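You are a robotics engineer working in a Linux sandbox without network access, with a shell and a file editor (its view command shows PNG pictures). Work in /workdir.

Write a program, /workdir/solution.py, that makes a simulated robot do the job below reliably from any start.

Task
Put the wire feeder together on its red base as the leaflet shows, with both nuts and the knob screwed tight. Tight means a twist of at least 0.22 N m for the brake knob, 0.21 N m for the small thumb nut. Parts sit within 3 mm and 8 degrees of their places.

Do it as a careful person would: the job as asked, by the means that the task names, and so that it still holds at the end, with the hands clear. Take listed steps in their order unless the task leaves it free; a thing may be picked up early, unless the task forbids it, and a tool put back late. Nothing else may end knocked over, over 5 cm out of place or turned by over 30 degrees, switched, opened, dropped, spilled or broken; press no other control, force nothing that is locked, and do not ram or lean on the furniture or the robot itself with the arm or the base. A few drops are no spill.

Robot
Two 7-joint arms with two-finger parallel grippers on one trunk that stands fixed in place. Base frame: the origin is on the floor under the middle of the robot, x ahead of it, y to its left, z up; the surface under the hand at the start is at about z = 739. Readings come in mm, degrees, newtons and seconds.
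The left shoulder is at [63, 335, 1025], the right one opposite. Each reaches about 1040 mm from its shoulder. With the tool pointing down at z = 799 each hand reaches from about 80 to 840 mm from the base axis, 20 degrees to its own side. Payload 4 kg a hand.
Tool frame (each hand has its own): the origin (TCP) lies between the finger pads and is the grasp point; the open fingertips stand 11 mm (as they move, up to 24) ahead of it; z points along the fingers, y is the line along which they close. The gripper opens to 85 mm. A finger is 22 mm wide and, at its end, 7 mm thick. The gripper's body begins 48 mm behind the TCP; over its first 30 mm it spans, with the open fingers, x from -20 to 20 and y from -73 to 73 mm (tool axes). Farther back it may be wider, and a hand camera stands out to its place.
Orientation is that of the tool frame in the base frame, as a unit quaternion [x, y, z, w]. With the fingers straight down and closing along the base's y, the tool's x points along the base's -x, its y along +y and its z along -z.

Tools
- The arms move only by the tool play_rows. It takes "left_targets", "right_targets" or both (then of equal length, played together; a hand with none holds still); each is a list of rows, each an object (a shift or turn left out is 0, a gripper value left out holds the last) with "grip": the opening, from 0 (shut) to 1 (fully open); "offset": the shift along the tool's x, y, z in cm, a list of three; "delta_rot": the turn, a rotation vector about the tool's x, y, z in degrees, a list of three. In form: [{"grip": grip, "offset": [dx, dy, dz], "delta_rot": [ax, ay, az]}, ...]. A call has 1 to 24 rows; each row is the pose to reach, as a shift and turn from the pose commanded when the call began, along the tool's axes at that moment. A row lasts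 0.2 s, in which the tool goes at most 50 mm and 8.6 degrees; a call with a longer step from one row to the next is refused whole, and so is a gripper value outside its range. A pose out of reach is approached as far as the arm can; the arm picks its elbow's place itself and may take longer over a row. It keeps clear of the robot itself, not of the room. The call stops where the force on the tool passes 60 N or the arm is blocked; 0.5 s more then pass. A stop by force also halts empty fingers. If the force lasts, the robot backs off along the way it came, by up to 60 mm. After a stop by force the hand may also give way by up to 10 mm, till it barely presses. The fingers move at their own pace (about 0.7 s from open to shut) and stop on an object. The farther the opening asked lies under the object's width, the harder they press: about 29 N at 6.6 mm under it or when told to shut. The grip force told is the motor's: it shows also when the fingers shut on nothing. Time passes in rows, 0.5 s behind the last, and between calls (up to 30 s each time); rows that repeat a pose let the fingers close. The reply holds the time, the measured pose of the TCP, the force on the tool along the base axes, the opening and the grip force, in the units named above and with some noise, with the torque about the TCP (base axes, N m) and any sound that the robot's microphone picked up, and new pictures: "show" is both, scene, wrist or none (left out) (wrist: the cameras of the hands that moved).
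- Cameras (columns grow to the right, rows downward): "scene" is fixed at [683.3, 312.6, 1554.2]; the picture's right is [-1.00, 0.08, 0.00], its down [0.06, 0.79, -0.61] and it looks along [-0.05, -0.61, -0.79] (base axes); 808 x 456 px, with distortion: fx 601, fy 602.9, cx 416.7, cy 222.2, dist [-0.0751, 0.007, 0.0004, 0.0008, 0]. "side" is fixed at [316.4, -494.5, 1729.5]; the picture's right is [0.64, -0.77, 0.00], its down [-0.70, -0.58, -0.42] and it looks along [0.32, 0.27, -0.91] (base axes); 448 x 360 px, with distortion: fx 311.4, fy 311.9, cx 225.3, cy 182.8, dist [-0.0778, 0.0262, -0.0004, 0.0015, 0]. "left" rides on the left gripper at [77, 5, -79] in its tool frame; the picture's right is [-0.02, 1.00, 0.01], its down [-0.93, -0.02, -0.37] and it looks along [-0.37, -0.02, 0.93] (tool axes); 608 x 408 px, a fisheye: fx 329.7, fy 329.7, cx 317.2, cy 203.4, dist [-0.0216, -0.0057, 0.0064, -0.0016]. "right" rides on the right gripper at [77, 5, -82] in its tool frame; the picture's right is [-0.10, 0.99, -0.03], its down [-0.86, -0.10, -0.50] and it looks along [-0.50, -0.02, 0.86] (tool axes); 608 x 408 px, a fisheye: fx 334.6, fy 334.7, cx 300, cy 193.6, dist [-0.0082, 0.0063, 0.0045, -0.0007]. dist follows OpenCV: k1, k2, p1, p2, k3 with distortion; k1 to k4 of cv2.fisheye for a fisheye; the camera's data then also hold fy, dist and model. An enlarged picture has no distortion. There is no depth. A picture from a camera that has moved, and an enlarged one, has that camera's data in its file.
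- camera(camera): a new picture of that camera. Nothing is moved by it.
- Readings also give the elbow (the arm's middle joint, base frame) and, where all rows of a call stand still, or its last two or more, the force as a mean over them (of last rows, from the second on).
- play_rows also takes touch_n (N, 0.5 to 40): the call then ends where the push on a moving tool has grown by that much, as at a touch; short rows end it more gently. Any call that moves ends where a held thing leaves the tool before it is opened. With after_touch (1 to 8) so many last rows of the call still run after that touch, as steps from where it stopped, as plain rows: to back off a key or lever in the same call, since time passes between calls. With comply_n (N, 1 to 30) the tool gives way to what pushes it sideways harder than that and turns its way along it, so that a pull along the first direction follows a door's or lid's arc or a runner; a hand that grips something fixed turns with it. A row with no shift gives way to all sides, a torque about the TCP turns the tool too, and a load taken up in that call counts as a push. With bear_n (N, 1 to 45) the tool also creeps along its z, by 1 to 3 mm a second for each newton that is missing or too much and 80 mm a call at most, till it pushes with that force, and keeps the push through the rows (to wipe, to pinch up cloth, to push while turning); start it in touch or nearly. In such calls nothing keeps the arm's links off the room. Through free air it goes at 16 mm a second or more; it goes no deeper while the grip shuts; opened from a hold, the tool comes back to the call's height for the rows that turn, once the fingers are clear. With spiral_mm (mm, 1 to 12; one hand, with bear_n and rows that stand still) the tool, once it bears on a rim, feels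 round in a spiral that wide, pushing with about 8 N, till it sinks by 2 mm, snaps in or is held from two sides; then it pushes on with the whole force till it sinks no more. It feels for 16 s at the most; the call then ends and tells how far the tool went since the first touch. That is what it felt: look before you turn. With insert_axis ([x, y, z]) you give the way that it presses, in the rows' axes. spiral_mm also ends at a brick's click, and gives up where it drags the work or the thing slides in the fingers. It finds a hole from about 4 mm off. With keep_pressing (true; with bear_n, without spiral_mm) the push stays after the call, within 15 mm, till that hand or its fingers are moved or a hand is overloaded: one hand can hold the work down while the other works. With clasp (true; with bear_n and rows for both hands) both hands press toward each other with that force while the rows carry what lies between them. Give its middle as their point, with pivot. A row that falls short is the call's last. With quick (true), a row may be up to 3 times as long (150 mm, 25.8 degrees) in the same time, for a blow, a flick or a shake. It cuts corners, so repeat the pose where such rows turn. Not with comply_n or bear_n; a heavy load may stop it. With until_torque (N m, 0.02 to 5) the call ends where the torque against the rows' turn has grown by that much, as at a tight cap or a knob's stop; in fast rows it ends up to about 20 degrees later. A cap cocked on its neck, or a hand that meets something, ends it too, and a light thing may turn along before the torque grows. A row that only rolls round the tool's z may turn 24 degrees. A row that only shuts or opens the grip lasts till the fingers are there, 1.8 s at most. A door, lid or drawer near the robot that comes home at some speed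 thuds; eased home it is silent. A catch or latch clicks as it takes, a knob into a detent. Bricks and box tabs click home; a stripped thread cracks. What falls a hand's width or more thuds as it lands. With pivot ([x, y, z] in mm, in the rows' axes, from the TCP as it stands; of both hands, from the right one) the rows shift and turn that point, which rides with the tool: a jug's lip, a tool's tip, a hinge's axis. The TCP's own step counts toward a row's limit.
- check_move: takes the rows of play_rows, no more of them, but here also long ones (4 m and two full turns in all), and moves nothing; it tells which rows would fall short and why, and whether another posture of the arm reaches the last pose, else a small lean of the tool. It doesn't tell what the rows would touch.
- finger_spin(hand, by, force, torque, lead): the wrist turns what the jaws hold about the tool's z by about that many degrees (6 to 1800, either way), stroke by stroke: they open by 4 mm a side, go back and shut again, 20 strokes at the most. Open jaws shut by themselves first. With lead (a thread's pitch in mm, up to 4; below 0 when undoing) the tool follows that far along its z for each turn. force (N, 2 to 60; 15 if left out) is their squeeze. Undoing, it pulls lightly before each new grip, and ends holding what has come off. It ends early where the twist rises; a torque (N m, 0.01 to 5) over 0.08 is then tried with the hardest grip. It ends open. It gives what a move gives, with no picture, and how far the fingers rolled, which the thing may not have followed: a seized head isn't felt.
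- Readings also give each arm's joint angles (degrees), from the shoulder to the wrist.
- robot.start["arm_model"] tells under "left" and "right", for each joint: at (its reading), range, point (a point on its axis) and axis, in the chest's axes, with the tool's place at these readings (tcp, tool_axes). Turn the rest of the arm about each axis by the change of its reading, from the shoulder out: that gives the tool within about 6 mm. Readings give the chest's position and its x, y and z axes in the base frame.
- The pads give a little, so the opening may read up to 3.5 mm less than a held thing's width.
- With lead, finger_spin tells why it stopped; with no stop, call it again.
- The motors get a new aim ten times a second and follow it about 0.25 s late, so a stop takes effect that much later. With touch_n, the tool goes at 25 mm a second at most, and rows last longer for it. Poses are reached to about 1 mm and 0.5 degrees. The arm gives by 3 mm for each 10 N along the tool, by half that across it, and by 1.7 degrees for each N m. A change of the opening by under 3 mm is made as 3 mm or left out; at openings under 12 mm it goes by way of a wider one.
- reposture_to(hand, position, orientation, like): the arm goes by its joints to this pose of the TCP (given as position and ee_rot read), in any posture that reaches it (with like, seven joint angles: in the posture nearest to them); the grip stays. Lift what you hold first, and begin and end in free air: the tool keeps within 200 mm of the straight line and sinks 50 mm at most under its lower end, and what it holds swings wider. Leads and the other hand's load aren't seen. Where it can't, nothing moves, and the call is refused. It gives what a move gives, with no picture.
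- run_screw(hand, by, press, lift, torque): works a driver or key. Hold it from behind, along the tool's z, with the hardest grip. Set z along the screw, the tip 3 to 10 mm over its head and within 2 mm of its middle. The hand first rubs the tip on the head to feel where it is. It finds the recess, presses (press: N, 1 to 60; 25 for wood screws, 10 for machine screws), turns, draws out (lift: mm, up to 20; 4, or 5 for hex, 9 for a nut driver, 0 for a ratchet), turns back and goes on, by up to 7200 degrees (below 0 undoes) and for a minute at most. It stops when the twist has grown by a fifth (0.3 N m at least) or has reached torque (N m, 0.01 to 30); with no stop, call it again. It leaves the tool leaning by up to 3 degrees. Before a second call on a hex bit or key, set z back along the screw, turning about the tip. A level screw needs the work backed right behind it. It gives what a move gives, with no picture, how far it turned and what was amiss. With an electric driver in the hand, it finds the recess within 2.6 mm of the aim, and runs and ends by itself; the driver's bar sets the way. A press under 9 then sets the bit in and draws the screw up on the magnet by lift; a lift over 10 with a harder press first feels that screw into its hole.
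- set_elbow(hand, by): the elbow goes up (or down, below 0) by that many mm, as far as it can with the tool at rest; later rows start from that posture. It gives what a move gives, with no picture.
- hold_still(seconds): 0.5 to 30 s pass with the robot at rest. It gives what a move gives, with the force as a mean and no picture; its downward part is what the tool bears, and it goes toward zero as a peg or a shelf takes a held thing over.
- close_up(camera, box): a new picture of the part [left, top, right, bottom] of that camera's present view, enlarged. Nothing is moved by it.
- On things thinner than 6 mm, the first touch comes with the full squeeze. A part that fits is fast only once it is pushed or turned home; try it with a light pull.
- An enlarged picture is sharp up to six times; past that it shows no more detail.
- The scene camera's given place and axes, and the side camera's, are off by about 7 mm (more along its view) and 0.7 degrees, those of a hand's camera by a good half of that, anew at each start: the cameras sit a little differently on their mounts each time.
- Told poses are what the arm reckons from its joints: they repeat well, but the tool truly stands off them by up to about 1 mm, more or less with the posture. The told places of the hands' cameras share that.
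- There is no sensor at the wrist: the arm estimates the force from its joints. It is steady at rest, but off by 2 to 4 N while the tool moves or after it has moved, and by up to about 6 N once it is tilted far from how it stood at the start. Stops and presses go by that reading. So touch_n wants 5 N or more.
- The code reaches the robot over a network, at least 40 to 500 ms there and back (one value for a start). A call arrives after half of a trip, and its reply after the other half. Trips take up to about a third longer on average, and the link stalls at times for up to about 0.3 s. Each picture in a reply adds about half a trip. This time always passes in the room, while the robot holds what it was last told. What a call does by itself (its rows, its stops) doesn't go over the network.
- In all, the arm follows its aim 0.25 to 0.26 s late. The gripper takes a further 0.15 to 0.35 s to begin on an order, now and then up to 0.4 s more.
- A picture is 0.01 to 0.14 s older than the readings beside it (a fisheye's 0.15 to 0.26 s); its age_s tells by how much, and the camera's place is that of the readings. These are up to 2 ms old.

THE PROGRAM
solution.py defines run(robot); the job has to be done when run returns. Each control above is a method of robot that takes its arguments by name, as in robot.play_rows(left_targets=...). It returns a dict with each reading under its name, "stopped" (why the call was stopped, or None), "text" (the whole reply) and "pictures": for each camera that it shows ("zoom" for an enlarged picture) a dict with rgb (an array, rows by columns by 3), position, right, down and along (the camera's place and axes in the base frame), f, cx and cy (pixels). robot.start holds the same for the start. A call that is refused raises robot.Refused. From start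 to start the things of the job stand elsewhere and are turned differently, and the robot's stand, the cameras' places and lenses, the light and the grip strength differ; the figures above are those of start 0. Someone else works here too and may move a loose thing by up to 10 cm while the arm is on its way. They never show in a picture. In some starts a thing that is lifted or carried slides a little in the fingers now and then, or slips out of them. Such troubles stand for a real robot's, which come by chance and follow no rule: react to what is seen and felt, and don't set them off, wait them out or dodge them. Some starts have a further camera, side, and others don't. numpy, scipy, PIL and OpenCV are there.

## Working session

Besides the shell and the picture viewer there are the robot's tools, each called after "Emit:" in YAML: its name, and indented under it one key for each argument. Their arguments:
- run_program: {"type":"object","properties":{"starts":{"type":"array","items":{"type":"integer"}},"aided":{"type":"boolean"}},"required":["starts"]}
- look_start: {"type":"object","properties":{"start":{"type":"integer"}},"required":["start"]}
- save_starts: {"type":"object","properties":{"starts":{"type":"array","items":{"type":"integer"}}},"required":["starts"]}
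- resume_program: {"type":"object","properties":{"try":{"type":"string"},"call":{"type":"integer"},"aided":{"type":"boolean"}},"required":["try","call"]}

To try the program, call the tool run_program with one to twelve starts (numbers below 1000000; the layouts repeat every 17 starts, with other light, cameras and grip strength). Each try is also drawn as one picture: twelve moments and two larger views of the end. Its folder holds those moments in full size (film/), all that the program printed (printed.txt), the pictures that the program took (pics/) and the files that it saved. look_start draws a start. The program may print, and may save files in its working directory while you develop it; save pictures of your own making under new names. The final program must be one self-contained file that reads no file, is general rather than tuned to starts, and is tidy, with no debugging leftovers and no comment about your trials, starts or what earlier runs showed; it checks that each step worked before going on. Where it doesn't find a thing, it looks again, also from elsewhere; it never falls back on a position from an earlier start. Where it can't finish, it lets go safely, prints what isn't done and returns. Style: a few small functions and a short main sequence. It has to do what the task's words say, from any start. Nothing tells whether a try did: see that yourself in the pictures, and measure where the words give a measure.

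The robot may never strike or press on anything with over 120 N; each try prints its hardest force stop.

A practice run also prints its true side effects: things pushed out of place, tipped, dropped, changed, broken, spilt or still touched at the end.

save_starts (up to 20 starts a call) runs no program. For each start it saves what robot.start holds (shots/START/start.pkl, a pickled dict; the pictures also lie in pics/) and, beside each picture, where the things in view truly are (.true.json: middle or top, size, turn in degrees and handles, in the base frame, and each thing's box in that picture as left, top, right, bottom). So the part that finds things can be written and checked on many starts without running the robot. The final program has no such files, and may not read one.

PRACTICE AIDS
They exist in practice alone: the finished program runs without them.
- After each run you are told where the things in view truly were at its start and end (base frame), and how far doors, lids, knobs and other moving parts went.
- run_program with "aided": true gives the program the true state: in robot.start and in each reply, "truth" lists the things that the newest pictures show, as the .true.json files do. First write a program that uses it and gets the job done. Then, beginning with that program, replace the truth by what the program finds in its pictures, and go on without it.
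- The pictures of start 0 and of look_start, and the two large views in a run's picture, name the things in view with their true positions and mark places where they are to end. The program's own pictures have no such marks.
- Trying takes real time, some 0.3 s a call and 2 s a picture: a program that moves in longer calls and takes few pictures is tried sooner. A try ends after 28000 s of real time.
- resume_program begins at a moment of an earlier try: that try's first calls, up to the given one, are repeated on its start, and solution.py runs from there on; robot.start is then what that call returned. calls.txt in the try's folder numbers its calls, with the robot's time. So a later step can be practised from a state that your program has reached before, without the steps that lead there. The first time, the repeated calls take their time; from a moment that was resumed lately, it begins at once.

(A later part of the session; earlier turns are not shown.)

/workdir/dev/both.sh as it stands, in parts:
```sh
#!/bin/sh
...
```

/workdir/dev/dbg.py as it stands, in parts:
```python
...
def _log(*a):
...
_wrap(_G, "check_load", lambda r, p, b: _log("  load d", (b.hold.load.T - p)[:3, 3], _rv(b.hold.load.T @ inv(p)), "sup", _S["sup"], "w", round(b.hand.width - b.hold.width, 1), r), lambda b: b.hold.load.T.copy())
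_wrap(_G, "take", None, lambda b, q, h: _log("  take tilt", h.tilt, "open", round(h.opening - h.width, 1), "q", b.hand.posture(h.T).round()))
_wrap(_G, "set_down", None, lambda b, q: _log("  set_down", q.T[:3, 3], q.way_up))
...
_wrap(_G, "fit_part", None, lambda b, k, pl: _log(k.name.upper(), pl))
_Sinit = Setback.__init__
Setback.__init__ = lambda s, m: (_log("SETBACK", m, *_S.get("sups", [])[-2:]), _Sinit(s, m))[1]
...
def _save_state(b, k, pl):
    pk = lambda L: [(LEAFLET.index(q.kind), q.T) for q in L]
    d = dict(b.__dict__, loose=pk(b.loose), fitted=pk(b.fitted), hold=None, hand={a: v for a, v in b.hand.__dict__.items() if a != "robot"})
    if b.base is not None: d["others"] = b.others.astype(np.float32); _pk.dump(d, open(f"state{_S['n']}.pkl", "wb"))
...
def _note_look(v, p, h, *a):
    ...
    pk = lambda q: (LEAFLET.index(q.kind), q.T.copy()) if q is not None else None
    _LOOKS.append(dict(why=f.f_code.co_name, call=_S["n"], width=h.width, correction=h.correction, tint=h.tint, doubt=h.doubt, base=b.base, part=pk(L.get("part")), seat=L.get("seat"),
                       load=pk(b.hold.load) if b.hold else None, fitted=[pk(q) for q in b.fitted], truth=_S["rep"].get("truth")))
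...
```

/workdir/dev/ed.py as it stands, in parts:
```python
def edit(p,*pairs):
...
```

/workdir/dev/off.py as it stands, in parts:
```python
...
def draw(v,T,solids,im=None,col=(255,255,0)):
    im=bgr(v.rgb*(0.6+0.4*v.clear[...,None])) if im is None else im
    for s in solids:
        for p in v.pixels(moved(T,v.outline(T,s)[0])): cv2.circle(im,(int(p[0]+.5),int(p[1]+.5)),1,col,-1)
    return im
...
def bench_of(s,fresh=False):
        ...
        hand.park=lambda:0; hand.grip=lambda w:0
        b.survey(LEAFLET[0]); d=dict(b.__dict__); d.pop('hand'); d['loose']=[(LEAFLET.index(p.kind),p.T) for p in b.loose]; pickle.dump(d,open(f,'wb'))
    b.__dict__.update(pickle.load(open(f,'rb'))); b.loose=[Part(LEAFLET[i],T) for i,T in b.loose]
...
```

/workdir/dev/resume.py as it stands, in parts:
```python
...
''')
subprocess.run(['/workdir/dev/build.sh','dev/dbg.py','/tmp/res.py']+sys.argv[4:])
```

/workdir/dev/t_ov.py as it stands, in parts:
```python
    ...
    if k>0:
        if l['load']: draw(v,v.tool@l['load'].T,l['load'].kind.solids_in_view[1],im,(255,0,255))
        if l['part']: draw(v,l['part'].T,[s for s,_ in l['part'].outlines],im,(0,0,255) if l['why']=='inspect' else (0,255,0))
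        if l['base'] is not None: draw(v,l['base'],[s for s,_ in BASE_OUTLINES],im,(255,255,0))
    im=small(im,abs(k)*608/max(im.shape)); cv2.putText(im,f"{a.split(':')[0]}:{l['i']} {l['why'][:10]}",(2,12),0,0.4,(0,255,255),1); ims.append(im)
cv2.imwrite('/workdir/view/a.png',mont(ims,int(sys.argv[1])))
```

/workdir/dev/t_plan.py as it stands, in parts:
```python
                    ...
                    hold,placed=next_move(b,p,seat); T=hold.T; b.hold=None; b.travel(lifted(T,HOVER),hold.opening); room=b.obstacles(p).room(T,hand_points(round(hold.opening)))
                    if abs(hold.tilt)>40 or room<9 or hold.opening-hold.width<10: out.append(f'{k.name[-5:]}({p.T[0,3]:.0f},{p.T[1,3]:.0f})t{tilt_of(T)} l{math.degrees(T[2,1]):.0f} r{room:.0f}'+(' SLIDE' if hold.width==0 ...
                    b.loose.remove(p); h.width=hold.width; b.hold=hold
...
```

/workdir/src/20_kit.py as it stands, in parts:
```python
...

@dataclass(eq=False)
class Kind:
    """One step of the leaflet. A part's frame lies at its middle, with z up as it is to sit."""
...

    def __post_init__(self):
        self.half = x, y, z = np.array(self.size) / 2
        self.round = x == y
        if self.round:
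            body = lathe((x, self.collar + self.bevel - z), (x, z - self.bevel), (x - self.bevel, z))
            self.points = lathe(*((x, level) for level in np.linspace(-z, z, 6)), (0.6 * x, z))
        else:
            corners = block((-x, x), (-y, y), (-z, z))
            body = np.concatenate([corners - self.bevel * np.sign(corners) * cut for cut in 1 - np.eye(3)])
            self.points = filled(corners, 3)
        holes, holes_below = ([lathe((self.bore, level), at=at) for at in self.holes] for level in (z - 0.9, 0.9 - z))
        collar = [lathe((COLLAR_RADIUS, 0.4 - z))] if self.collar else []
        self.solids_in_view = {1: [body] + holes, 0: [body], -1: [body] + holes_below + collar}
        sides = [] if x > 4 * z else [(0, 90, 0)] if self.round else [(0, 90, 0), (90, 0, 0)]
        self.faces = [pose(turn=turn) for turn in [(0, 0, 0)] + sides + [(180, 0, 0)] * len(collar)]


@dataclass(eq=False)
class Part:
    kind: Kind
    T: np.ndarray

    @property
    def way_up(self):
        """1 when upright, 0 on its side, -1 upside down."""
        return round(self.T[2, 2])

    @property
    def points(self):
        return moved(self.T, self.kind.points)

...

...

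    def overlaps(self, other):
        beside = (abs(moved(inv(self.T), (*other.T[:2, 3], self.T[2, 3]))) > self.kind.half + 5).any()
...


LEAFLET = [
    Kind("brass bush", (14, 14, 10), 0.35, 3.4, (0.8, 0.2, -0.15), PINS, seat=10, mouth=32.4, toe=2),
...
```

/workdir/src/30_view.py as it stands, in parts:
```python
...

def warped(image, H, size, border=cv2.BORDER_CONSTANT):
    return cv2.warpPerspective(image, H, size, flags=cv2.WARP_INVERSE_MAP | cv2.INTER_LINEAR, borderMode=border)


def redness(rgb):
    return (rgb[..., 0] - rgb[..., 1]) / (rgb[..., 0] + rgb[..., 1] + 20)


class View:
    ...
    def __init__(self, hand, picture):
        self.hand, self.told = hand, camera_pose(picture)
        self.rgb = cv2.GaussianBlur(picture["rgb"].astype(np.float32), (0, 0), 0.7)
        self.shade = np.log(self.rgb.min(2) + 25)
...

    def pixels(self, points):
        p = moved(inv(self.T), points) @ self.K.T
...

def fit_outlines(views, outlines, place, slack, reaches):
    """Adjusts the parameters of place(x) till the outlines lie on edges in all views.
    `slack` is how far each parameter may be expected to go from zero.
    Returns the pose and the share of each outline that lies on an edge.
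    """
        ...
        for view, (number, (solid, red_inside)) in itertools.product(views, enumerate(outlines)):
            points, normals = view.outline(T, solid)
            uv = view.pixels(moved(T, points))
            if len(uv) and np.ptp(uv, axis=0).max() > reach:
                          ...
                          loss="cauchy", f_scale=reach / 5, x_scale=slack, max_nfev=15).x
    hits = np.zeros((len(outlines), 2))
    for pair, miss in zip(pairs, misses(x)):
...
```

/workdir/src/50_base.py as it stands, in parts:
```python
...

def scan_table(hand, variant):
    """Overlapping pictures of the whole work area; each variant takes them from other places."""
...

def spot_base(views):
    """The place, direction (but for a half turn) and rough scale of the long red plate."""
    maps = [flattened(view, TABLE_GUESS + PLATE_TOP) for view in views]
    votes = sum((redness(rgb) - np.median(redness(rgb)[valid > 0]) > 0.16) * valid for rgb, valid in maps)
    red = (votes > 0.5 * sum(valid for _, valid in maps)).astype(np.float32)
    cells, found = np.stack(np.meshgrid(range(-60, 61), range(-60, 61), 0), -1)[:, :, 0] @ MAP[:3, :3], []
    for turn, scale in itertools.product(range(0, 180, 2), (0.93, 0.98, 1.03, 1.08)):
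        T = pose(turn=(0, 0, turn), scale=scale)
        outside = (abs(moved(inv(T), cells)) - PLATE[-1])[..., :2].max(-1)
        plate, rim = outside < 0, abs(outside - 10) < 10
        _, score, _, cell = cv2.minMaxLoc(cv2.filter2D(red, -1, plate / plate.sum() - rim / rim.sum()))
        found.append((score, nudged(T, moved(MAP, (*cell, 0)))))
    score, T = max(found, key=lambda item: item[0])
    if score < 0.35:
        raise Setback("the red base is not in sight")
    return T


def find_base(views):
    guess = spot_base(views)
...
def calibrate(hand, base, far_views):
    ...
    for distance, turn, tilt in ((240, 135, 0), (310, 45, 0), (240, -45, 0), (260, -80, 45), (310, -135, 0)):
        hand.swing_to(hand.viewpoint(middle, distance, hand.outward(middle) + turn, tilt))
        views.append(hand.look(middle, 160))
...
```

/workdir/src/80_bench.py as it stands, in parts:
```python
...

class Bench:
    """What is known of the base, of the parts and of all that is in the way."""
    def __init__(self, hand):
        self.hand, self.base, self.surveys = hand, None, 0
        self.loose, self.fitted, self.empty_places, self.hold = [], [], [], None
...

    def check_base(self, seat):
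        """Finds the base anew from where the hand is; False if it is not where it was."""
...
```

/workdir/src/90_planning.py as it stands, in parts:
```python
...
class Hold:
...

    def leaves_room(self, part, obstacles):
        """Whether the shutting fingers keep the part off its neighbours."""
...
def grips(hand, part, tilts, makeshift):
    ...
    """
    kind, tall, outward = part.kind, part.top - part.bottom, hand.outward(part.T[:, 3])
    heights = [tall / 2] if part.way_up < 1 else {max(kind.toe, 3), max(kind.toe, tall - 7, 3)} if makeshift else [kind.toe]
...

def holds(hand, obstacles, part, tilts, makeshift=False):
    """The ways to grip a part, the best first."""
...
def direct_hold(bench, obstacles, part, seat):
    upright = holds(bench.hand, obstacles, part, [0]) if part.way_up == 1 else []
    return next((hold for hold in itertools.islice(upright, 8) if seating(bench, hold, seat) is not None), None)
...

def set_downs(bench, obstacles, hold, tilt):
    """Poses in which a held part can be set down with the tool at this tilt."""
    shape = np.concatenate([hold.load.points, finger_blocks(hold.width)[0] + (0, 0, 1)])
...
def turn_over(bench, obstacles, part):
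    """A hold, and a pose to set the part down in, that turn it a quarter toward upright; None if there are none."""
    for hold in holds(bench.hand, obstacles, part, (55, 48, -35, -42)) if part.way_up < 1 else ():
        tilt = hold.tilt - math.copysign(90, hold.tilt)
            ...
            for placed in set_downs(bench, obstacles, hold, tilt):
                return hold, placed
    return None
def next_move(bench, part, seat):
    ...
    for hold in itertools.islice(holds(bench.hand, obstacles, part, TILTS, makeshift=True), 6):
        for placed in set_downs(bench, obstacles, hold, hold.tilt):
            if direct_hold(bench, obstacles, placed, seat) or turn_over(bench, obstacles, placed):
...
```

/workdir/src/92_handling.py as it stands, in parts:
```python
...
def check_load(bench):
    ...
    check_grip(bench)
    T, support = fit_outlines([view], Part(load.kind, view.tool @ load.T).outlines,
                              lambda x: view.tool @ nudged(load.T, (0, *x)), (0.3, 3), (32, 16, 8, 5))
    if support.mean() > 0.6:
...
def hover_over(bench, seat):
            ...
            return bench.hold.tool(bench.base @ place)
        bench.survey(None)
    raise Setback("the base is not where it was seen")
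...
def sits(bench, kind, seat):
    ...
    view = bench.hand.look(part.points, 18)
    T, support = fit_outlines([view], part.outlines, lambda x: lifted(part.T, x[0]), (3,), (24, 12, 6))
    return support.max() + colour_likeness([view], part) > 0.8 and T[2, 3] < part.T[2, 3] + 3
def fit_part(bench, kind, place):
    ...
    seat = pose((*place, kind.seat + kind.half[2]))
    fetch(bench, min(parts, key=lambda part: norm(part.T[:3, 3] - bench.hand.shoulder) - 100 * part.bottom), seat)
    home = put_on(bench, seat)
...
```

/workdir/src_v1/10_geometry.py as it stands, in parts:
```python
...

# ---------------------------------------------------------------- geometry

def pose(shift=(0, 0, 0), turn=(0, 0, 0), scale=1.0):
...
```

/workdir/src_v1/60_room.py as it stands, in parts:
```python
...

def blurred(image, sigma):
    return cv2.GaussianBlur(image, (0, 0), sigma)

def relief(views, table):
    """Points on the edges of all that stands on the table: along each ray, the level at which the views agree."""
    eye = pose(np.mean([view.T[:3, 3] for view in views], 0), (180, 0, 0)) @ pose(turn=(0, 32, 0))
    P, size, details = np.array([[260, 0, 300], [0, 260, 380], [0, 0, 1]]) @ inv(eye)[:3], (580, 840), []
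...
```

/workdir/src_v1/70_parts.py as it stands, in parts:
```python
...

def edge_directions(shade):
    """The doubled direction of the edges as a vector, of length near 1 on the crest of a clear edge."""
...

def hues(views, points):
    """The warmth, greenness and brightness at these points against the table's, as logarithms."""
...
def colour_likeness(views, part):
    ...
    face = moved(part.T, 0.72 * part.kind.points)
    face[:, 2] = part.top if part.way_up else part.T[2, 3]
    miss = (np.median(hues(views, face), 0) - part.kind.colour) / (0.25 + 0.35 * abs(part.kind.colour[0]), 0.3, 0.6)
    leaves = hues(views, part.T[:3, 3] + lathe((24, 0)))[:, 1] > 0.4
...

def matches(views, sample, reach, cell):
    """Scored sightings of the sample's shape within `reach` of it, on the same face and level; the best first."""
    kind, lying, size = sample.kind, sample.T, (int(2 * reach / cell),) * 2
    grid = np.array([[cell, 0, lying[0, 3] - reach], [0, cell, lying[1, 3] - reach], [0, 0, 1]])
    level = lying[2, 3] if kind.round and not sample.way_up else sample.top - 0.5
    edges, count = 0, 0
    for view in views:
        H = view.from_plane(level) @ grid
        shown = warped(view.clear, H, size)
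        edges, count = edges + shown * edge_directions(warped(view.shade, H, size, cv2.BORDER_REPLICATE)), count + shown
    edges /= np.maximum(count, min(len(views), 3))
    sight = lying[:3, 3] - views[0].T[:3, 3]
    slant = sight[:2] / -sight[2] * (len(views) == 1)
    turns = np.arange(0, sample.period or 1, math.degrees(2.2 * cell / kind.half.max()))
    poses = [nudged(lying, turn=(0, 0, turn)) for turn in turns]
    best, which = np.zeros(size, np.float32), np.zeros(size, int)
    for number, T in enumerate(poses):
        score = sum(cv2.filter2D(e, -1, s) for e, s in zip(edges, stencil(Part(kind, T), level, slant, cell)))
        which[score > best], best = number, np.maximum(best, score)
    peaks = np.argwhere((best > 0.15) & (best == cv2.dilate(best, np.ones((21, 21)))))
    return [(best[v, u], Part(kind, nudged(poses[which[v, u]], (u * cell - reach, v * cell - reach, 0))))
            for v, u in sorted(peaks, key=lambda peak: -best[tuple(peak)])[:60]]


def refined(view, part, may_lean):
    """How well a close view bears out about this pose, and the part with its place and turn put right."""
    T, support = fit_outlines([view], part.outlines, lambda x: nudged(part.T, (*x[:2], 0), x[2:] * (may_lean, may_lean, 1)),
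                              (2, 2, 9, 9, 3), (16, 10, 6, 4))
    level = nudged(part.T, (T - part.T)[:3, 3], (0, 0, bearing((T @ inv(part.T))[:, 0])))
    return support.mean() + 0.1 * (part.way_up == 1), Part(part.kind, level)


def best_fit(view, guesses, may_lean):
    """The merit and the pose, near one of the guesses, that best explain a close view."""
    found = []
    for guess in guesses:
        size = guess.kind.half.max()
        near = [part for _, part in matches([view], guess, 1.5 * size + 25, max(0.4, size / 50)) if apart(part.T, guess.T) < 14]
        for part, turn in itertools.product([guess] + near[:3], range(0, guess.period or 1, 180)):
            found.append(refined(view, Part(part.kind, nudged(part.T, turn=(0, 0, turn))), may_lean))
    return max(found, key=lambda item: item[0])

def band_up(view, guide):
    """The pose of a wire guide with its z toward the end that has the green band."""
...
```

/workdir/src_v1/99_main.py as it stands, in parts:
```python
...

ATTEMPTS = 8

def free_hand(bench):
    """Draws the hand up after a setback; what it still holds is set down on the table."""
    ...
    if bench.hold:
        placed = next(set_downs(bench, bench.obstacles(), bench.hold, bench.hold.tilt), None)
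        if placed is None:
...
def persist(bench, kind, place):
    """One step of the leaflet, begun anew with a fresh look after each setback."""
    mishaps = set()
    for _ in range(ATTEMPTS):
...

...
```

```bash
cd /workdir; cp -r src src_v2; python3 -c "import scipy,cv2,numpy,sys;print(scipy.__version__,cv2.__version__,numpy.__version__,sys.version)"; cat > dev/t_nov.py <<'EOF'
import sys; sys.path.insert(0,'/workdir/dev')
from off import *
cv2.setNumThreads(1)
for s in map(int,sys.argv[1:]):
    hand,base,V=load(s); b=bench_of(s); P=relief(V[:14],b.table); np.save(f'/workdir/data/relief{s}.npy',P)
    o=[]
    for k in LEAFLET:
        n=[]
        for p in b.loose:
            if p.kind is k:
                q=P[cKDTree(p.points).query(P)[0]<6]; n.append(((q[:,2]>b.table+3).sum(),len(q)))
        o.append(k.name.split()[-1][:4]+' '+' '.join(f'{a}/{c}' for a,c in sorted(n)[:2]))
    print(s,*o,flush=True)
EOF
dev/both.sh dev/t_nov.py
```

```text
1.16.1 4.12.0 2.3.5 3.13.15 (main, Aug  5 2026, 12:25:43) [GCC 15.3.0]
0 bush 0/0 19/19 roll 73/87 78/110 guid 80/80 81/81 cove 360/544 nut 144/144 148/148 ring 137/178 spoo 201/233 ring 180/180 knob 121/121
1 bush 0/0 26/27 roll 61/67 69/95 guid 70/89 82/96 cove 331/533 nut 61/67 95/95 ring 176/196 spoo 215/229 ring 160/165 knob 128/144
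2 bush 27/27 28/28 roll 84/98 85/85 guid 89/96 112/117 cove 409/427 nut 98/98 99/99 ring 192/192 spoo 235/235 ring 169/169 knob 174/174
3 bush 19/39 24/35 roll 78/91 91/99 guid 72/72 113/113 cove 280/525 nut 89/89 126/126 ring 178/189 spoo 239/239 ring 162/176 knob 125/138
4 bush 26/34 37/40 roll 73/74 78/94 guid 79/83 84/90 cove 254/493 nut 94/94 102/103 ring 156/172 spoo 198/198 ring 145/158 knob 133/140
5 bush 37/37 37/47 roll 48/71 50/68 guid 42/42 64/73 cove 225/452 nut 123/123 128/128 ring 164/164 spoo 174/233 ring 176/193 knob 126/143
6 bush 41/51 45/60 roll 89/94 91/100 guid 101/101 109/119 cove 459/533 nut 99/99 128/128 ring 211/213 spoo 237/250 ring 165/188 knob 137/150
7 bush 0/0 0/0 roll 61/101 85/100 guid 60/60 87/87 cove 266/541 nut 128/129 136/136 ring 181/181 spoo 186/237 ring 183/183 knob 151/151
8 bush 0/0 26/32 roll 55/76 70/83 guid 52/52 82/110 cove 279/515 nut 114/114 120/120 ring 164/164 spoo 280/306 ring 171/179 knob 76/97
9 bush 0/0 0/0 roll 73/83 79/89 guid 50/50 62/62 cove 369/466 nut 89/89 126/126 ring 149/149 spoo 208/221 ring 176/176 knob 108/124
10 bush 0/0 28/41 roll 81/92 90/97 guid 76/93 88/90 cove 269/544 nut 94/94 127/128 ring 199/210 spoo 233/233 ring 173/180 knob 137/137
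11 bush 25/30 26/26 roll 80/92 88/95 guid 76/77 99/99 cove 311/502 nut 110/110 118/118 ring 173/173 spoo 206/221 ring 149/149 knob 130/130
12 bush 32/44 32/56 roll 55/88 58/87 guid 0/0 89/108 cove 263/371 nut 79/79 83/83 ring 137/160 spoo 213/213 ring 161/161 knob 120/145
13 bush 24/32 40/48 roll 79/97 93/106 guid 116/116 125/150 cove 318/402 nut 127/127 138/138 ring 210/210 spoo 218/248 ring 152/177 knob 95/106
14 bush 0/0 39/39 roll 0/0 64/87 guid 62/78 99/134 cove 317/502 nut 120/120 129/129 ring 165/177 spoo 222/251 ring 191/191 knob 140/140
15 bush 0/0 29/30 roll 72/86 73/105 guid 65/96 84/93 cove 230/484 nut 136/136 138/138 ring 133/141 spoo 186/211 ring 186/186 knob 148/160
16 bush 26/36 31/36 roll 68/85 70/87 guid 82/98 89/110 cove 310/543 nut 123/123 135/135 ring 172/216 spoo 194/246 ring 199/204 knob 152/161
```

```bash
cd /workdir && cat >> dev/off.py <<'EOF'
def surveys(d):
    """lists of look dicts, one per survey; all with the calibrated camera"""
    d=glob.glob('/workdir/runs/'+d.replace('s','_start'))[0]; L=pickle.load(open(d+'/looks.pkl','rb')); G=[]
    for i,l in enumerate(L):
        if l['why']=='scan_table':
            if i==0 or L[i-1]['why']!='scan_table' or len(G[-1])==14: G.append([])
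            G[-1].append(i)
    for g in G:
        LL=list(looks(d,g))
        for l in LL: l['hand'].correction,l['hand'].tint=L[-1]['correction'],L[-1]['tint']; l['base']=l['base'] if l['base'] is not None else L[19]['base']
        yield LL
EOF
cat > /tmp/t2.py <<'EOF'
import sys; sys.path.insert(0,'/workdir/dev')
from off import *
def busy(views,level,cell=1.5,reach=650):
    size=(int(2*reach/cell),)*2; grid=np.array([[cell,0,650-reach],[0,cell,-160-reach],[0,0,1]]); e=c=0
    for v in views:
        H=v.from_plane(level)@grid; sh=warped(v.clear,H,size); e=e+sh*edge_directions(warped(v.shade,H,size,cv2.BORDER_REPLICATE)); c=c+sh
    return blurred(norm(e/np.maximum(c,3),axis=0),4)
ims=[]
for a in sys.argv[1:]:
    r,k=a.split(':'); S=surveys(r); L0=next(S); base=L0[0]['base']; V0=[l['view'] for l in L0]
    b=Bench(L0[0]['hand']); b.base=base; b.table,b.scale=base[2,3],norm(base[:3,0]); P=b.sightings(V0,None,())
    B0=busy(V0,b.table+8)
    for p in P: cv2.fillConvexPoly(B0,cv2.convexHull(((p.points[:,None,:2]+lathe((14,0))[::4,:2]-(0,-810))/1.5).reshape(-1,2).astype(np.int32)),0)
    B0=cv2.dilate(B0,np.ones((5,5)))
    for i,L in enumerate(S,1):
        if i==int(k):
            B=busy([l['view'] for l in L],b.table+8); im=np.dstack([B0,B0,B0])*300; im[...,2]+=np.maximum(B-B0,0)*2000; im[...,1]+=np.maximum(B-B0-.125,0)*2000
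            ims.append(small(im.clip(0,255).astype(np.uint8)[60:800,180:720],0.65)); break
cv2.imwrite('/workdir/view/a.png',mont(ims,4))
EOF
grep -c survey runs/025*/log.txt; python3 /tmp/t2.py 025s25:2 025s26:5 025s28:1 026s29:1
```

```text
runs/025_start25/log.txt:11
runs/025_start26/log.txt:12
runs/025_start28/log.txt:16
```

View /workdir/view/a.png

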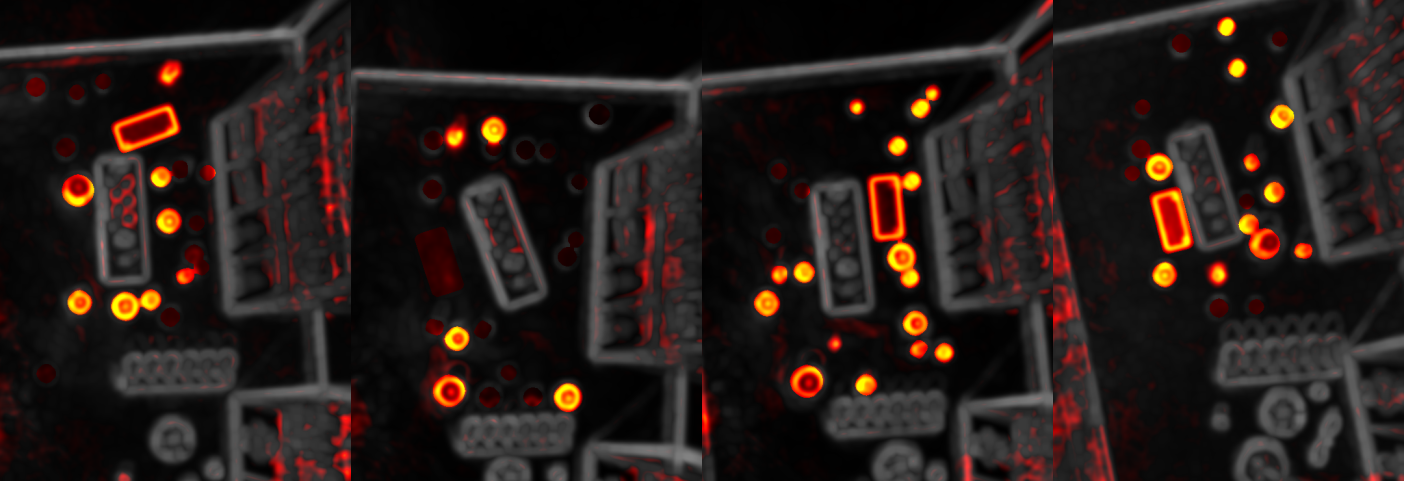

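```bash
cd /workdir
cat > /tmp/e2.py <<'EOF'
import sys; sys.path.insert(0,'/workdir/dev')
from ed import edit
edit('src/10_geometry.py',
 ('''# ---------------------------------------------------------------- geometry
''','''def best_first(scored):
    return sorted(scored, key=lambda item: -item[0])


# ---------------------------------------------------------------- geometry
'''))
edit('src/20_kit.py',
 (('    def __post_init__','@dataclass(eq=False)\nclass Part'),'''    def __post_init__(self):
        self.half = x, y, z = np.array(self.size) / 2
        self.round = x == y
        collar = [lathe((COLLAR_RADIUS, 0.4 - z))] if self.collar else []
        if self.round:
            body = [lathe((x, self.collar + self.bevel - z), (x, z - self.bevel), (x - self.bevel, z))] + collar
            self.points = lathe(*((x, level) for level in np.linspace(-z, z, 6)), (0.6 * x, z))
            self.normals = np.r_[lathe((1, 0)), [(0, 0, 1), (0, 0, -1)]]
        else:
            corners = block((-x, x), (-y, y), (-z, z))
            body = [corners - self.bevel * np.sign(corners) * cut for cut in 1 - np.eye(3)]
            self.points, self.normals = filled(corners, 3), np.r_[np.eye(3), -np.eye(3)]
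        rims = [lathe((self.bore, level), at=at) for at in self.holes for level in (z - 0.9, 0.9 - z)]
        self.outlines = [(solid, 0) for solid in [np.concatenate(body)] + rims + collar]
        sides = [] if x > 3 * z else [(0, 90, 0)] if self.round else [(0, 90, 0), (90, 0, 0)]
        self.faces = [pose(turn=turn) for turn in [(0, 0, 0)] + sides + [(180, 0, 0)] * len(collar)]


'''),
 (('    @property\n    def outlines','    @property\n    def period'),''),
 (('    def overlaps','LEAFLET = '),'''    def encloses(self, points, margin):
        return (abs(moved(inv(self.T), points)) < self.kind.half + margin).all(-1)


'''))
edit('src/30_view.py',
 (('def warped','def redness'),'''def warped(image, H, size):
    return cv2.warpPerspective(image, H, size, flags=cv2.WARP_INVERSE_MAP | cv2.INTER_LINEAR, borderMode=cv2.BORDER_REPLICATE)


def blurred(image, sigma):
    return cv2.GaussianBlur(image, (0, 0), sigma)


def edge_directions(shade):
    """The doubled direction of the edges as a vector, of length near 1 on the crest of a clear edge."""
    gx, gy = (cv2.Sobel(shade, cv2.CV_32F, *order, scale=1 / 8) for order in ((1, 0), (0, 1)))
    power = gx * gx + gy * gy
    return np.array([gx * gx - gy * gy, 2 * gx * gy]) / (cv2.dilate(power, np.ones((5, 5))) + 0.022 ** 2)


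def turned_away(T, solid, eye):
    """Whether the solid is a mere rim, on a face that the eye doesn't see."""
    return np.ptp(solid[:, 2]) == 0 and unit(moved(inv(T), eye) - solid[0])[2] * np.sign(solid[0, 2]) < 0.3


'''),
 ('cv2.GaussianBlur(picture["rgb"].astype(np.float32), (0, 0), 0.7)','blurred(picture["rgb"].astype(np.float32), 0.7)'),
 ('''    def pixels(self''','''    @property
    def eye(self):
        return self.T[:3, 3]

    def pixels(self'''),
 ('''def fit_outlines''','''class Chart:
    """A level square round a point, cut into cells, onto which pictures are laid."""

    def __init__(self, middle, reach, cell):
        self.corner, self.cell, self.size = np.subtract(middle, (reach, reach, 0)), cell, (round(2 * reach / cell),) * 2

    def cells(self, points):
        return np.round((points - self.corner)[..., :2] / self.cell).clip(0, self.size[0] - 1).astype(np.int32)

    def cast(self, points, eye):
        """Where the eye sees these points on the chart's level."""
        return eye + (points - eye) * (self.corner[2] - eye[2]) / (points[..., 2:] - eye[2])

    def laid(self, view, image):
        x, y, z = self.corner
        return warped(image, view.from_plane(z) @ [[self.cell, 0, x], [0, self.cell, y], [0, 0, 1]], self.size)

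    def edges(self, views):
        """The directions of the edges on which the views agree."""
        shown = [self.laid(view, view.clear) for view in views]
        total = sum(valid * edge_directions(self.laid(view, view.shade)) for view, valid in zip(views, shown))
        return total / np.maximum(sum(shown), min(len(views), 3))

    def footprints(self, parts, margin):
        empty = np.ones(self.size, np.uint8)
        for part in parts:
            cv2.fillConvexPoly(empty, cv2.convexHull(self.cells(part.points)), 0)
        return cv2.distanceTransform(empty, cv2.DIST_L2, 3) <= margin / self.cell

    def peaks(self, image, least):
        """The heights and places of the image's peaks, the highest first."""
        cells = np.argwhere((image > least) & (image == cv2.dilate(image, np.ones((21, 21)))))
        return best_first((image[v, u], self.corner + (u * self.cell, v * self.cell, 0)) for v, u in cells)[:60]


def fit_outlines'''),
 ('the share of each outline that lies','the share of each outline in sight that lies'),
 ('''            points, normals = view.outline(T, solid)
''','''            if turned_away(T, solid, view.eye):
                continue
            points, normals = view.outline(T, solid)
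'''),
 (('    hits = np.zeros',None),'''    hits = {0: []}
    for pair, miss in zip(pairs, misses(x)):
        hits.setdefault(pair[-1], []).extend(abs(miss) < 0.6 * reaches[-1])
    return place(x), np.array([np.mean(on_edge + [0.5]) for on_edge in hits.values()])


'''))
edit('src/60_room.py',(('def blurred','def relief'),''),('view.T[:3, 3]','view.eye'))
edit('src/50_base.py',
 (('MAP = ','def scan_table'),'''WORK_MIDDLE, WORK_REACH = (650, -160), 650


'''),
 (('def spot_base','def find_base('),'''def spot_base(views):
    """The place, direction (but for a half turn) and rough scale of the long red plate."""
    chart, votes, found = Chart((*WORK_MIDDLE, TABLE_GUESS + PLATE_TOP), WORK_REACH, 3), 0, []
    for view in views:
        red, valid = redness(chart.laid(view, view.rgb)), chart.laid(view, view.clear) > 0
        votes = votes + valid * np.sign(red - np.median(red[valid]) - 0.16)
    around = chart.cell * np.stack(np.meshgrid(range(-60, 61), range(-60, 61), 0), -1)[:, :, 0]
    for turn, scale in itertools.product(range(0, 180, 2), (0.93, 0.98, 1.03, 1.08)):
        T = pose(turn=(0, 0, turn), scale=scale)
        outside = (abs(moved(inv(T), around)) - PLATE[-1])[..., :2].max(-1)
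        plate, rim = outside < 0, abs(outside - 10) < 10
        likeness = cv2.filter2D(np.float32(votes > 0), -1, plate / plate.sum() - rim / rim.sum())
        found += [(score, nudged(T, (*at[:2], TABLE_GUESS))) for score, at in chart.peaks(likeness, 0.35)]
    if not found:
        raise Setback("the red base is not in sight")
    return best_first(found)[0][1]


'''))
edit('src/70_parts.py',
 (('def edge_directions','def hues'),'''def agreement(chart, edges, part, eye):
    """For each cell of the chart, how well the edges suit the part's outlines if the eye sees its middle there."""
    solids = [solid for solid, _ in part.kind.outlines if not turned_away(part.T, solid, eye)]
    shadows = [(chart.cast(moved(part.T, solid), eye) - chart.cast(part.T[:3, 3], eye))[:, :2] / chart.cell for solid in solids]
    reach, weights, stencil = int(abs(shadows[0]).max()) + 4, [1.0] + [0.35] * (len(solids) - 1), 0
    for weight, shadow in zip(weights, shadows):
        image = np.zeros((8 * reach + 4,) * 2, np.float32)
        cv2.fillConvexPoly(image, cv2.convexHull((4 * (shadow + reach) + 2).astype(np.int32)), 1.0)
        outline = edge_directions(cv2.resize(image, None, fx=0.25, fy=0.25, interpolation=cv2.INTER_AREA))
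        stencil = stencil + weight / sum(weights) * outline / norm(outline, axis=0).sum()
    return sum(cv2.filter2D(layer, -1, kernel) for layer, kernel in zip(edges, stencil))


'''),
 ('''    face[:, 2] = part.top if part.way_up else part.T[2, 3]
''','''    if part.upright:
        face[:, 2] = part.top
'''),
 (('def matches','def band_up'),'''def matches(views, sample, reach, cell):
    """Scored sightings of the sample's shape within `reach` of it, on the same face and level; the best first."""
    kind, middle = sample.kind, sample.T[:3, 3]
    chart = Chart((*middle[:2], middle[2] if kind.round and not sample.way_up else sample.top - 0.5), reach, cell)
    edges, eye = chart.edges(views), views[0].eye if len(views) == 1 else middle + (0, 0, 1e6)
    best, turns = np.zeros((2, *chart.size), np.float32)
    for turn in np.arange(0, sample.period or 1, math.degrees(2.2 * cell / kind.half.max())):
        score = agreement(chart, edges, Part(kind, nudged(sample.T, turn=(0, 0, turn))), eye)
        turns[score > best], best = turn, np.maximum(best, score)
    return [(score, Part(kind, nudged(sample.T, at - chart.cast(middle, eye), (0, 0, turns.T[tuple(chart.cells(at))]))))
            for score, at in chart.peaks(best, 0.15)]


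def best_fit(view, guess):
    """How well a close view bears out that a part lies about as guessed, and its pose put right."""
    size, found = guess.kind.half.max(), []
    near = [part for _, part in matches([view], guess, 1.5 * size + 25, max(0.4, size / 50)) if apart(part.T, guess.T) < 14]
    for part, turn in itertools.product([guess] + near[:3], range(0, guess.period or 1, 180)):
        T, support = fit_outlines([view], part.kind.outlines, lambda x: nudged(part.T, (*x[:2], 0), (0, 0, turn + x[2])),
                                  (2, 2, 3), (16, 10, 6, 4))
        found.append((support.mean(), Part(part.kind, T)))
    return best_first(found)[0]


def locate(views, kind, centres, scale):
    """Scored poses of a part that may lie or lean in any way, with its middle at one of the centres."""
    middle, size, random = np.median(centres, 0), norm(kind.half), np.random.default_rng(0)
    chart, rough = Chart(middle, 100 + size, size / 18), []
    sights = [(view.eye, chart.edges([view]), chart.cells(chart.cast(centres, view.eye)) @ (1, chart.size[0])) for view in views]
    for number in range(200 if kind.round else 600):
        lean = pose(turn=(*random.normal(0, random.choice((2, 15, 30)), 2), 0))
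        part = Part(kind, pose(middle, (0, 0, random.uniform(0, 360)), scale) @ lean @ kind.faces[number % len(kind.faces)])
        scores = sum(agreement(chart, edges, part, eye).take(cells) for eye, edges, cells in sights)
        rough.append((scores.max(), nudged(part.T, centres[scores.argmax()] - middle)))
    for _, guess in best_first(rough)[:24]:
        T, support = fit_outlines(views, kind.outlines, lambda x: nudged(guess, x[:3], x[3:]),
                                  (5, 5, 5, 15, 15, 15), (round(6 + size / 4), 8, 5, 3))
        yield support.mean(), Part(kind, T)


'''),
 ('view.T[:3, 3]','view.eye'))
edit('src/20_kit.py',('''    @property
    def points''','''    @property
    def upright(self):
        return unit(self.T[:3, 2])[2] > 0.9999

    @property
    def points'''))
edit('src/80_bench.py',
 ('self.hand, self.base, self.surveys = hand, None, 0','self.hand, self.base, self.clutter, self.surveys = hand, None, None, 0'),
 (('    def survey','    def check_base'),'''    def survey(self):
        """Looks over the whole table, and notes the base, the upright parts and all else that stands there."""
        self.retire()
        if not self.hold:
            self.hand.grip(FULLY_OPEN)
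        self.surveys += 1
        self.views = scan_table(self.hand, self.surveys - 1)
        if self.base is None:
            self.base = calibrate(self.hand, find_base(self.views), self.views)
            self.table, self.scale = self.base[2, 3], norm(self.base[:3, 0])
            self.front = moved(self.base, PLATE)[:, 0].min()
            self.chart = Chart((*WORK_MIDDLE, self.table + 8), WORK_REACH, 1.5)
        else:
            self.base = find_base_again(self.views, self.base)
        busy = blurred(norm(self.chart.edges(self.views), axis=0), 4)
        self.loose = self.sightings(busy if self.clutter is None else busy - self.clutter)
        if self.clutter is None:
            self.clutter = 1.5 * cv2.dilate(busy * ~self.chart.footprints(self.loose, 18), np.ones((5, 5)))
        self.strangers = self.chart.peaks((busy - self.clutter) * ~self.chart.footprints(self.loose, 12), 0.05)
        points = beside(self.loose, relief(self.views, self.table))
        points = points[self.off_plate(points, 8)]
        self.walls = walls_in(points, self.table, self.base)
        self.others = standing(points[(points[:, :2] @ self.walls[:, :2].T + self.walls[:, 2] > 25).all(1)], self.table)

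    def resting(self, kind, face, xy, level):
        part = Part(kind, pose((*xy, level), scale=self.scale) @ face)
        return Part(kind, lifted(part.T, level - part.bottom))

    def shapes(self, kind, face):
        """Scored shapes in the last survey that look like a part on that face."""
        for score, part in matches(self.views, self.resting(kind, face, WORK_MIDDLE, self.table), WORK_REACH, max(1, kind.half.max() / 30)):
            doubts = sum(apart(part.T, T) < 10 for T in self.empty_places) + (apart(part.T, self.base) / 580) ** 6
            if self.off_plate(part.T[:3, 3]):
                yield score * colour_likeness(self.views, part) * 0.5 ** doubts, part

    def sightings(self, novelty):
        """The likeliest upright parts, of each kind as many as are not yet on the base."""
        found, parts = [], []
        for kind in LEAFLET:
            for score, part in self.shapes(kind, np.eye(4)) if lacks(self.fitted, kind) else ():
                found.append((score if novelty[self.chart.footprints([part], 0)].max() > 0.04 else score / 2, part))
        for score, part in best_first(found):
            taken = any(other.encloses(part.T[:3, 3], (5, 5, 20)) for other in parts)
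            if score > 0.18 and lacks(self.fitted + parts, part.kind) and not taken:
                parts.append(part)
        return parts

    def hiding_places(self, kind, mishap):
        """Where a missing part may be, the likeliest first."""
        places = self.strangers + [(0.08, moved(self.base, (x, 0, 0))) for x in (-105, 0, 105)] + [(0.05, mishap)]
        places += [(score / 4, part.T[:3, 3]) for face in kind.faces for score, part in self.shapes(kind, face)
                   if not any(other.encloses(part.T[:3, 3], 12) for other in self.loose)]
        spots = []
        for _, place in best_first((weight - norm((place - mishap)[:2]) / 5000, place[:2]) for weight, place in places):
            if all(norm(place - spot) > 35 for spot in spots):
                spots.append(place)
        return [np.r_[spot, self.table] for spot in spots[:8]]

    def look_round(self, spot, margin):
        """Close views of a spot, from all sides that the hand can get to."""
        hand, obstacles = self.hand, self.obstacles()
        for tilt, side in itertools.product((15, 42, -12, 60, -30), (-120, 120)):
            T = hand.viewpoint(spot, 280, hand.outward(spot), tilt) @ pose((0, side, 0))
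            if hand.posture(T) is not None and obstacles.room(T, hand_points(FULLY_OPEN)) > 10:
                self.travel(T)
                yield hand.look(spot, margin)

    def hunt(self, kind, mishap):
        """Seeks a part that the survey lacks, since it may have fallen over or onto something."""
        size, found = norm(kind.half), [(0.55, None)]
        across, upward = np.arange(-65, 65, size / 11), np.arange(3, 90, size / 11)
        for spot in self.hiding_places(kind, mishap):
            views = list(itertools.islice(self.look_round(spot + (0, 0, 20), 70 + size), 6))
            centres = spot + np.stack(np.meshgrid(across, across, upward), -1).reshape(-1, 3)
            centres = centres[(centres[:, 2] < self.table + size) | (self.obstacles().distances(centres, size) < size)]
            for part in self.loose + self.seated:
                centres = centres[~part.encloses(centres, 0)]
            if len(views) > 1:
                found = best_first(found + list(locate(views, kind, centres, self.scale)))
            if found[0][0] > 0.75:
                break
        if part := found[0][1]:
            self.loose.append(part)
            self.others = beside([part], self.others)

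    def inspect(self, part):
        """Takes a close look at a loose part and puts its pose right; True if it lay about as expected."""
        kind, view = part.kind, self.hand.look(part.points, 28)
        guesses = [part] + [self.resting(kind, face, part.T[:2, 3], part.bottom) for face in kind.faces[int(part.upright):]]
        fits = [(best_fit(view, guess), guess is part or guess.upright) for guess in guesses]
        merit, seen = best_first((support + 0.1 * likely, fit) for (support, fit), likely in fits)[0]
        if merit < 0.6:
            self.empty_places.append(part.T)
            raise Setback(f"the {kind.name} is not where it was seen")
        expected = apart(seen.T, part.T) < 6 and abs(seen.way_up) == abs(part.way_up)
        part.T = seen.T if kind.holes else band_up(view, seen)
        self.front = min(self.front, part.T[0, 3])
        return expected

'''),
 ('''class Bench:''','''def lacks(parts, kind):
    return sum(part.kind is kind for part in parts) < len(kind.places)


def beside(parts, points):
    """The points that belong to none of these parts."""
    for part in parts:
        points = points[cKDTree(part.points).query(points)[0] > 12 + 0.15 * part.kind.half.max()]
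    return points


class Bench:'''))
edit('src/90_planning.py',
 ('''    T: np.ndarray
    tilt: float
''','''    T: np.ndarray
'''),
 ('''    def leaves_room''','''    @property
    def landing_tilt(self):
        """The tool's tilt that sets the part down on a face, as near upright as the wrist allows."""
        axis = self.load.T[:3, 0 if abs(self.load.T[1, 2]) > 0.7 else 2]
        tilts = wrapped(bearing((-axis[2], axis[0])) + np.array([0, 90, -90, 180]))
        return next(tilt for tilt in tilts if min(TILTS) - 1 < tilt < max(TILTS) + 1)

    def leaves_room'''),
 (('    kind, tall, outward','def holds'),'''    kind, normals = part.kind, unit(part.kind.normals @ part.T[:3, :3].T)
    sides = [(bearing(n) + 90, -math.degrees(math.asin(n[2]))) for n in normals if abs(n[2]) < 0.65]
    depth = kind.half[2] * norm(part.T[:3, 2]) - kind.toe if part.way_up == 1 else 2
    depths, offsets, shoves, skews = [depth], [0], [0], [0]
    if makeshift:
        depths = {min(depth, kind.half[2] - 3, most) for most in (7 - kind.half[2], depth)} if part.way_up == 1 else depths
        offsets = (0, -45, 45) if kind.half[0] > 60 else offsets
        shoves, skews = ((0, -10, 10), skews) if kind.round and part.way_up else (shoves, range(-24, 25, 8))
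    options = np.array([(*side, *rest) for side, *rest in itertools.product(sides, tilts, depths, offsets, shoves, skews, (14, 8))])
    flaws = abs(wrapped(options - (hand.outward(part.T[:, 3]), 0, 0, depth, 0, 0, 0, 14))) / (60, 8, 15, 8, 30, 5, 8, 2.5)
    return sorted(zip(flaws.sum(1) + flaws[:, 0] * flaws[:, 2], options.tolist()))


def hold_by(part, heading, bank, tilt, depth, offset, shove, skew, play):
    points = part.points
    square = tool_pose(moved(part.T, (offset, 0, 0)), heading) @ pose(turn=(bank, 0, 0)) @ pose((0, 0, depth))
    shut, shoved = (square @ pose((0, shove, 0), (0, 0, turn)) for turn in (skew, skew / 2))
    between, width = moved(inv(shut), points), np.ptp(points @ square[:3, 1])
    height = square[2, 3] - points[:, 2].min()
    corner = np.sign(tilt) * np.clip(11 - (height - 1.5) / max(abs(math.sin(math.radians(tilt))), 1e-6), 0, 11)
    lean = pose(turn=(0, tilt, 0)) @ pose((corner, 0, -fingertip(width)))
    opening = 2 * abs(between[abs(between[:, 0]) < 14, 1]).max() + play
    return Hold(shut @ lean, opening, width, Part(part.kind, inv(shut @ lean) @ shoved @ inv(square) @ part.T))


'''),
 ('if part.way_up == 1 else []','if part.upright else []'),
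 ('''def set_downs(bench, obstacles, hold, tilt):
    """Poses in which a held part can be set down with the tool at this tilt."""''','''def set_downs(bench, obstacles, hold):
    """Poses in which a held part can be set down."""'''),
 ('+ turn, tilt)','+ turn, hold.landing_tilt)'),
 (('    for hold in holds(bench.hand, obstacles, part, (55','                return hold, placed'),'''    for hold in holds(bench.hand, obstacles, part, TILTS) if part.way_up < 1 else ():
        if Part(part.kind, tool_pose((0, 0, 0), 0, hold.landing_tilt) @ hold.load.T).way_up > part.way_up:
            for placed in set_downs(bench, obstacles, hold):
'''),
 ('hold, hold.tilt)','hold)'))
edit('src/92_handling.py',
 ('''Part(load.kind, view.tool @ load.T).outlines,
                              lambda''','load.kind.outlines, lambda'),
 ('bench.survey(None)','bench.survey()'),('part.outlines','kind.outlines'),
 ('norm(part.T[:3, 3] - bench.hand.shoulder) - 100 * part.bottom)','(bench.off_plate(part.points).all(), norm(part.T[:3, 3] - bench.hand.shoulder)))'))
edit('src/99_main.py',
 ('bench.hold, bench.hold.tilt)','bench.hold)'),
 ('ATTEMPTS = 8\n','ATTEMPTS = 8\n\n'),
 (('    mishaps = set()','    raise Setback(f"the {kind.name} could'),'''    for attempt in range(ATTEMPTS):
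        try:
            if attempt or bench.base is None:
                mishap = bench.hand.T[:3, 3]
                free_hand(bench)
                bench.survey()
                if lacks(bench.loose + bench.fitted, kind):
                    bench.hunt(kind, mishap)
            return fit_part(bench, kind, place)
        except Setback as setback:
            print(f"Setback: {setback}.")
'''))
edit('dev/dbg.py',('h.tilt, "open"','round(math.degrees(math.asin(h.T[2, 0]))), "bank", round(math.degrees(math.asin(h.T[2, 1]))), "open"'),
 ('part=pk(L.get("part")),','part=pk(L.get("part")), spot=L.get("spot"), hunt=_S.get("hunt"), loose=[pk(q) for q in b.loose],'),
 ('_Sinit = ','''def _pre_hunt(b, k, m): _S["hunt"] = LEAFLET.index(k); _save_state(b, k, None); _log("hunt", k.name, "strangers", *(f"{w:.2f}({p[0]:.0f},{p[1]:.0f})" for w, p in b.strangers[:4]))
_wrap(Bench, "hunt", None, _pre_hunt)
def _locate(views, kind, centres, scale, _f=locate):
    t = _time.process_time(); r = best_first(_f(views, kind, centres, scale)); q = r[0][1]
    _log("  locate at", np.median(centres, 0)[:2].round(), len(views), "views:", round(r[0][0], 2), q.T[:2, 3].round(), "up", round(q.bottom - _S["bench"].table, 1), "lean", round(math.degrees(math.acos(unit(q.T[:3, 2])[2]))), f"{_time.process_time() - t:.0f}s")
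    return r
locate = _locate
_Sinit = '''))
edit('dev/off.py',('b.survey(LEAFLET[0]); d=dict(b.__dict__); d.pop(\'hand\')','b.survey(); d=dict(b.__dict__); d.pop(\'hand\'); d.pop(\'views\')'))
edit('dev/dbg.py',('hold=None, hand=','hold=None, views=None, chart=None, clutter=None if b.clutter is None else np.float16(b.clutter[::2, ::2]), hand='))
edit('dev/resume.py',('    return b\n','    b.clutter = cv2.resize(np.float32(b.clutter), (867, 867)); b.chart = Chart((*WORK_MIDDLE, b.table + 8), WORK_REACH, 1.5)\n    return b\n'))
edit('dev/t_plan.py',('abs(hold.tilt)>40','abs(tilt_of(T))>40'))
edit('dev/t_ov.py',("l['load'].kind.solids_in_view[1]","[s for s,_ in l['load'].kind.outlines]"),("l['part'].outlines","l['part'].kind.outlines"))
edit('dev/off.py',("    for s in solids:\n","    for s in [s for s in solids if not turned_away(T,s,v.eye)]:\n"))
EOF
python3 /tmp/e2.py && dev/build.sh dev/dbg.py && time dev/both.sh dev/t_plan.py f
```

```text
0 66 9s 16s
1 58 11s 16s | guide(982,-29)t48 l0 r11
2 63 9s 16s
3 64 10s 16s | cover(782,-44)t42 l0 r12 | FAIL cover(782,-44) there is no free | spool(741,314)t42 l0 r12 |  knob(804,331)t60 l0 r12
4 59 11s 17s
5 59 10s 17s | spool(885,81)t55 l0 r12 | FAIL spool(885,81) there is no free
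6 65 10s 16s |  bush(758,273)t42 l0 r12
7 66 10s 16s
8 53 9s 15s |  bush(736,-104)t0 l0 r5
9 66 9s 16s
10 57 10s 16s | cover(775,-408)t55 l0 r11 | FAIL cover(775,-408) there is no free
11 65 11s 17s
12 68 11s 16s | cover(544,-214)t0 l0 r12 narrow | b nut(722,-205)t0 l0 r7
13 61 11s 16s | spool(961,-98)t55 l0 r8
14 65 16s 16s | oller(881,-476)t28 l0 r6
15 56 9s 16s |  bush(772,-394)t0 l0 r4 | cover(729,-282)t0 l0 r12 narrow
16 59 10s 16s |  bush(477,-528)t0 l0 r9
real	4m2.530s
user	7m17.891s
sys	0m12.129s
```

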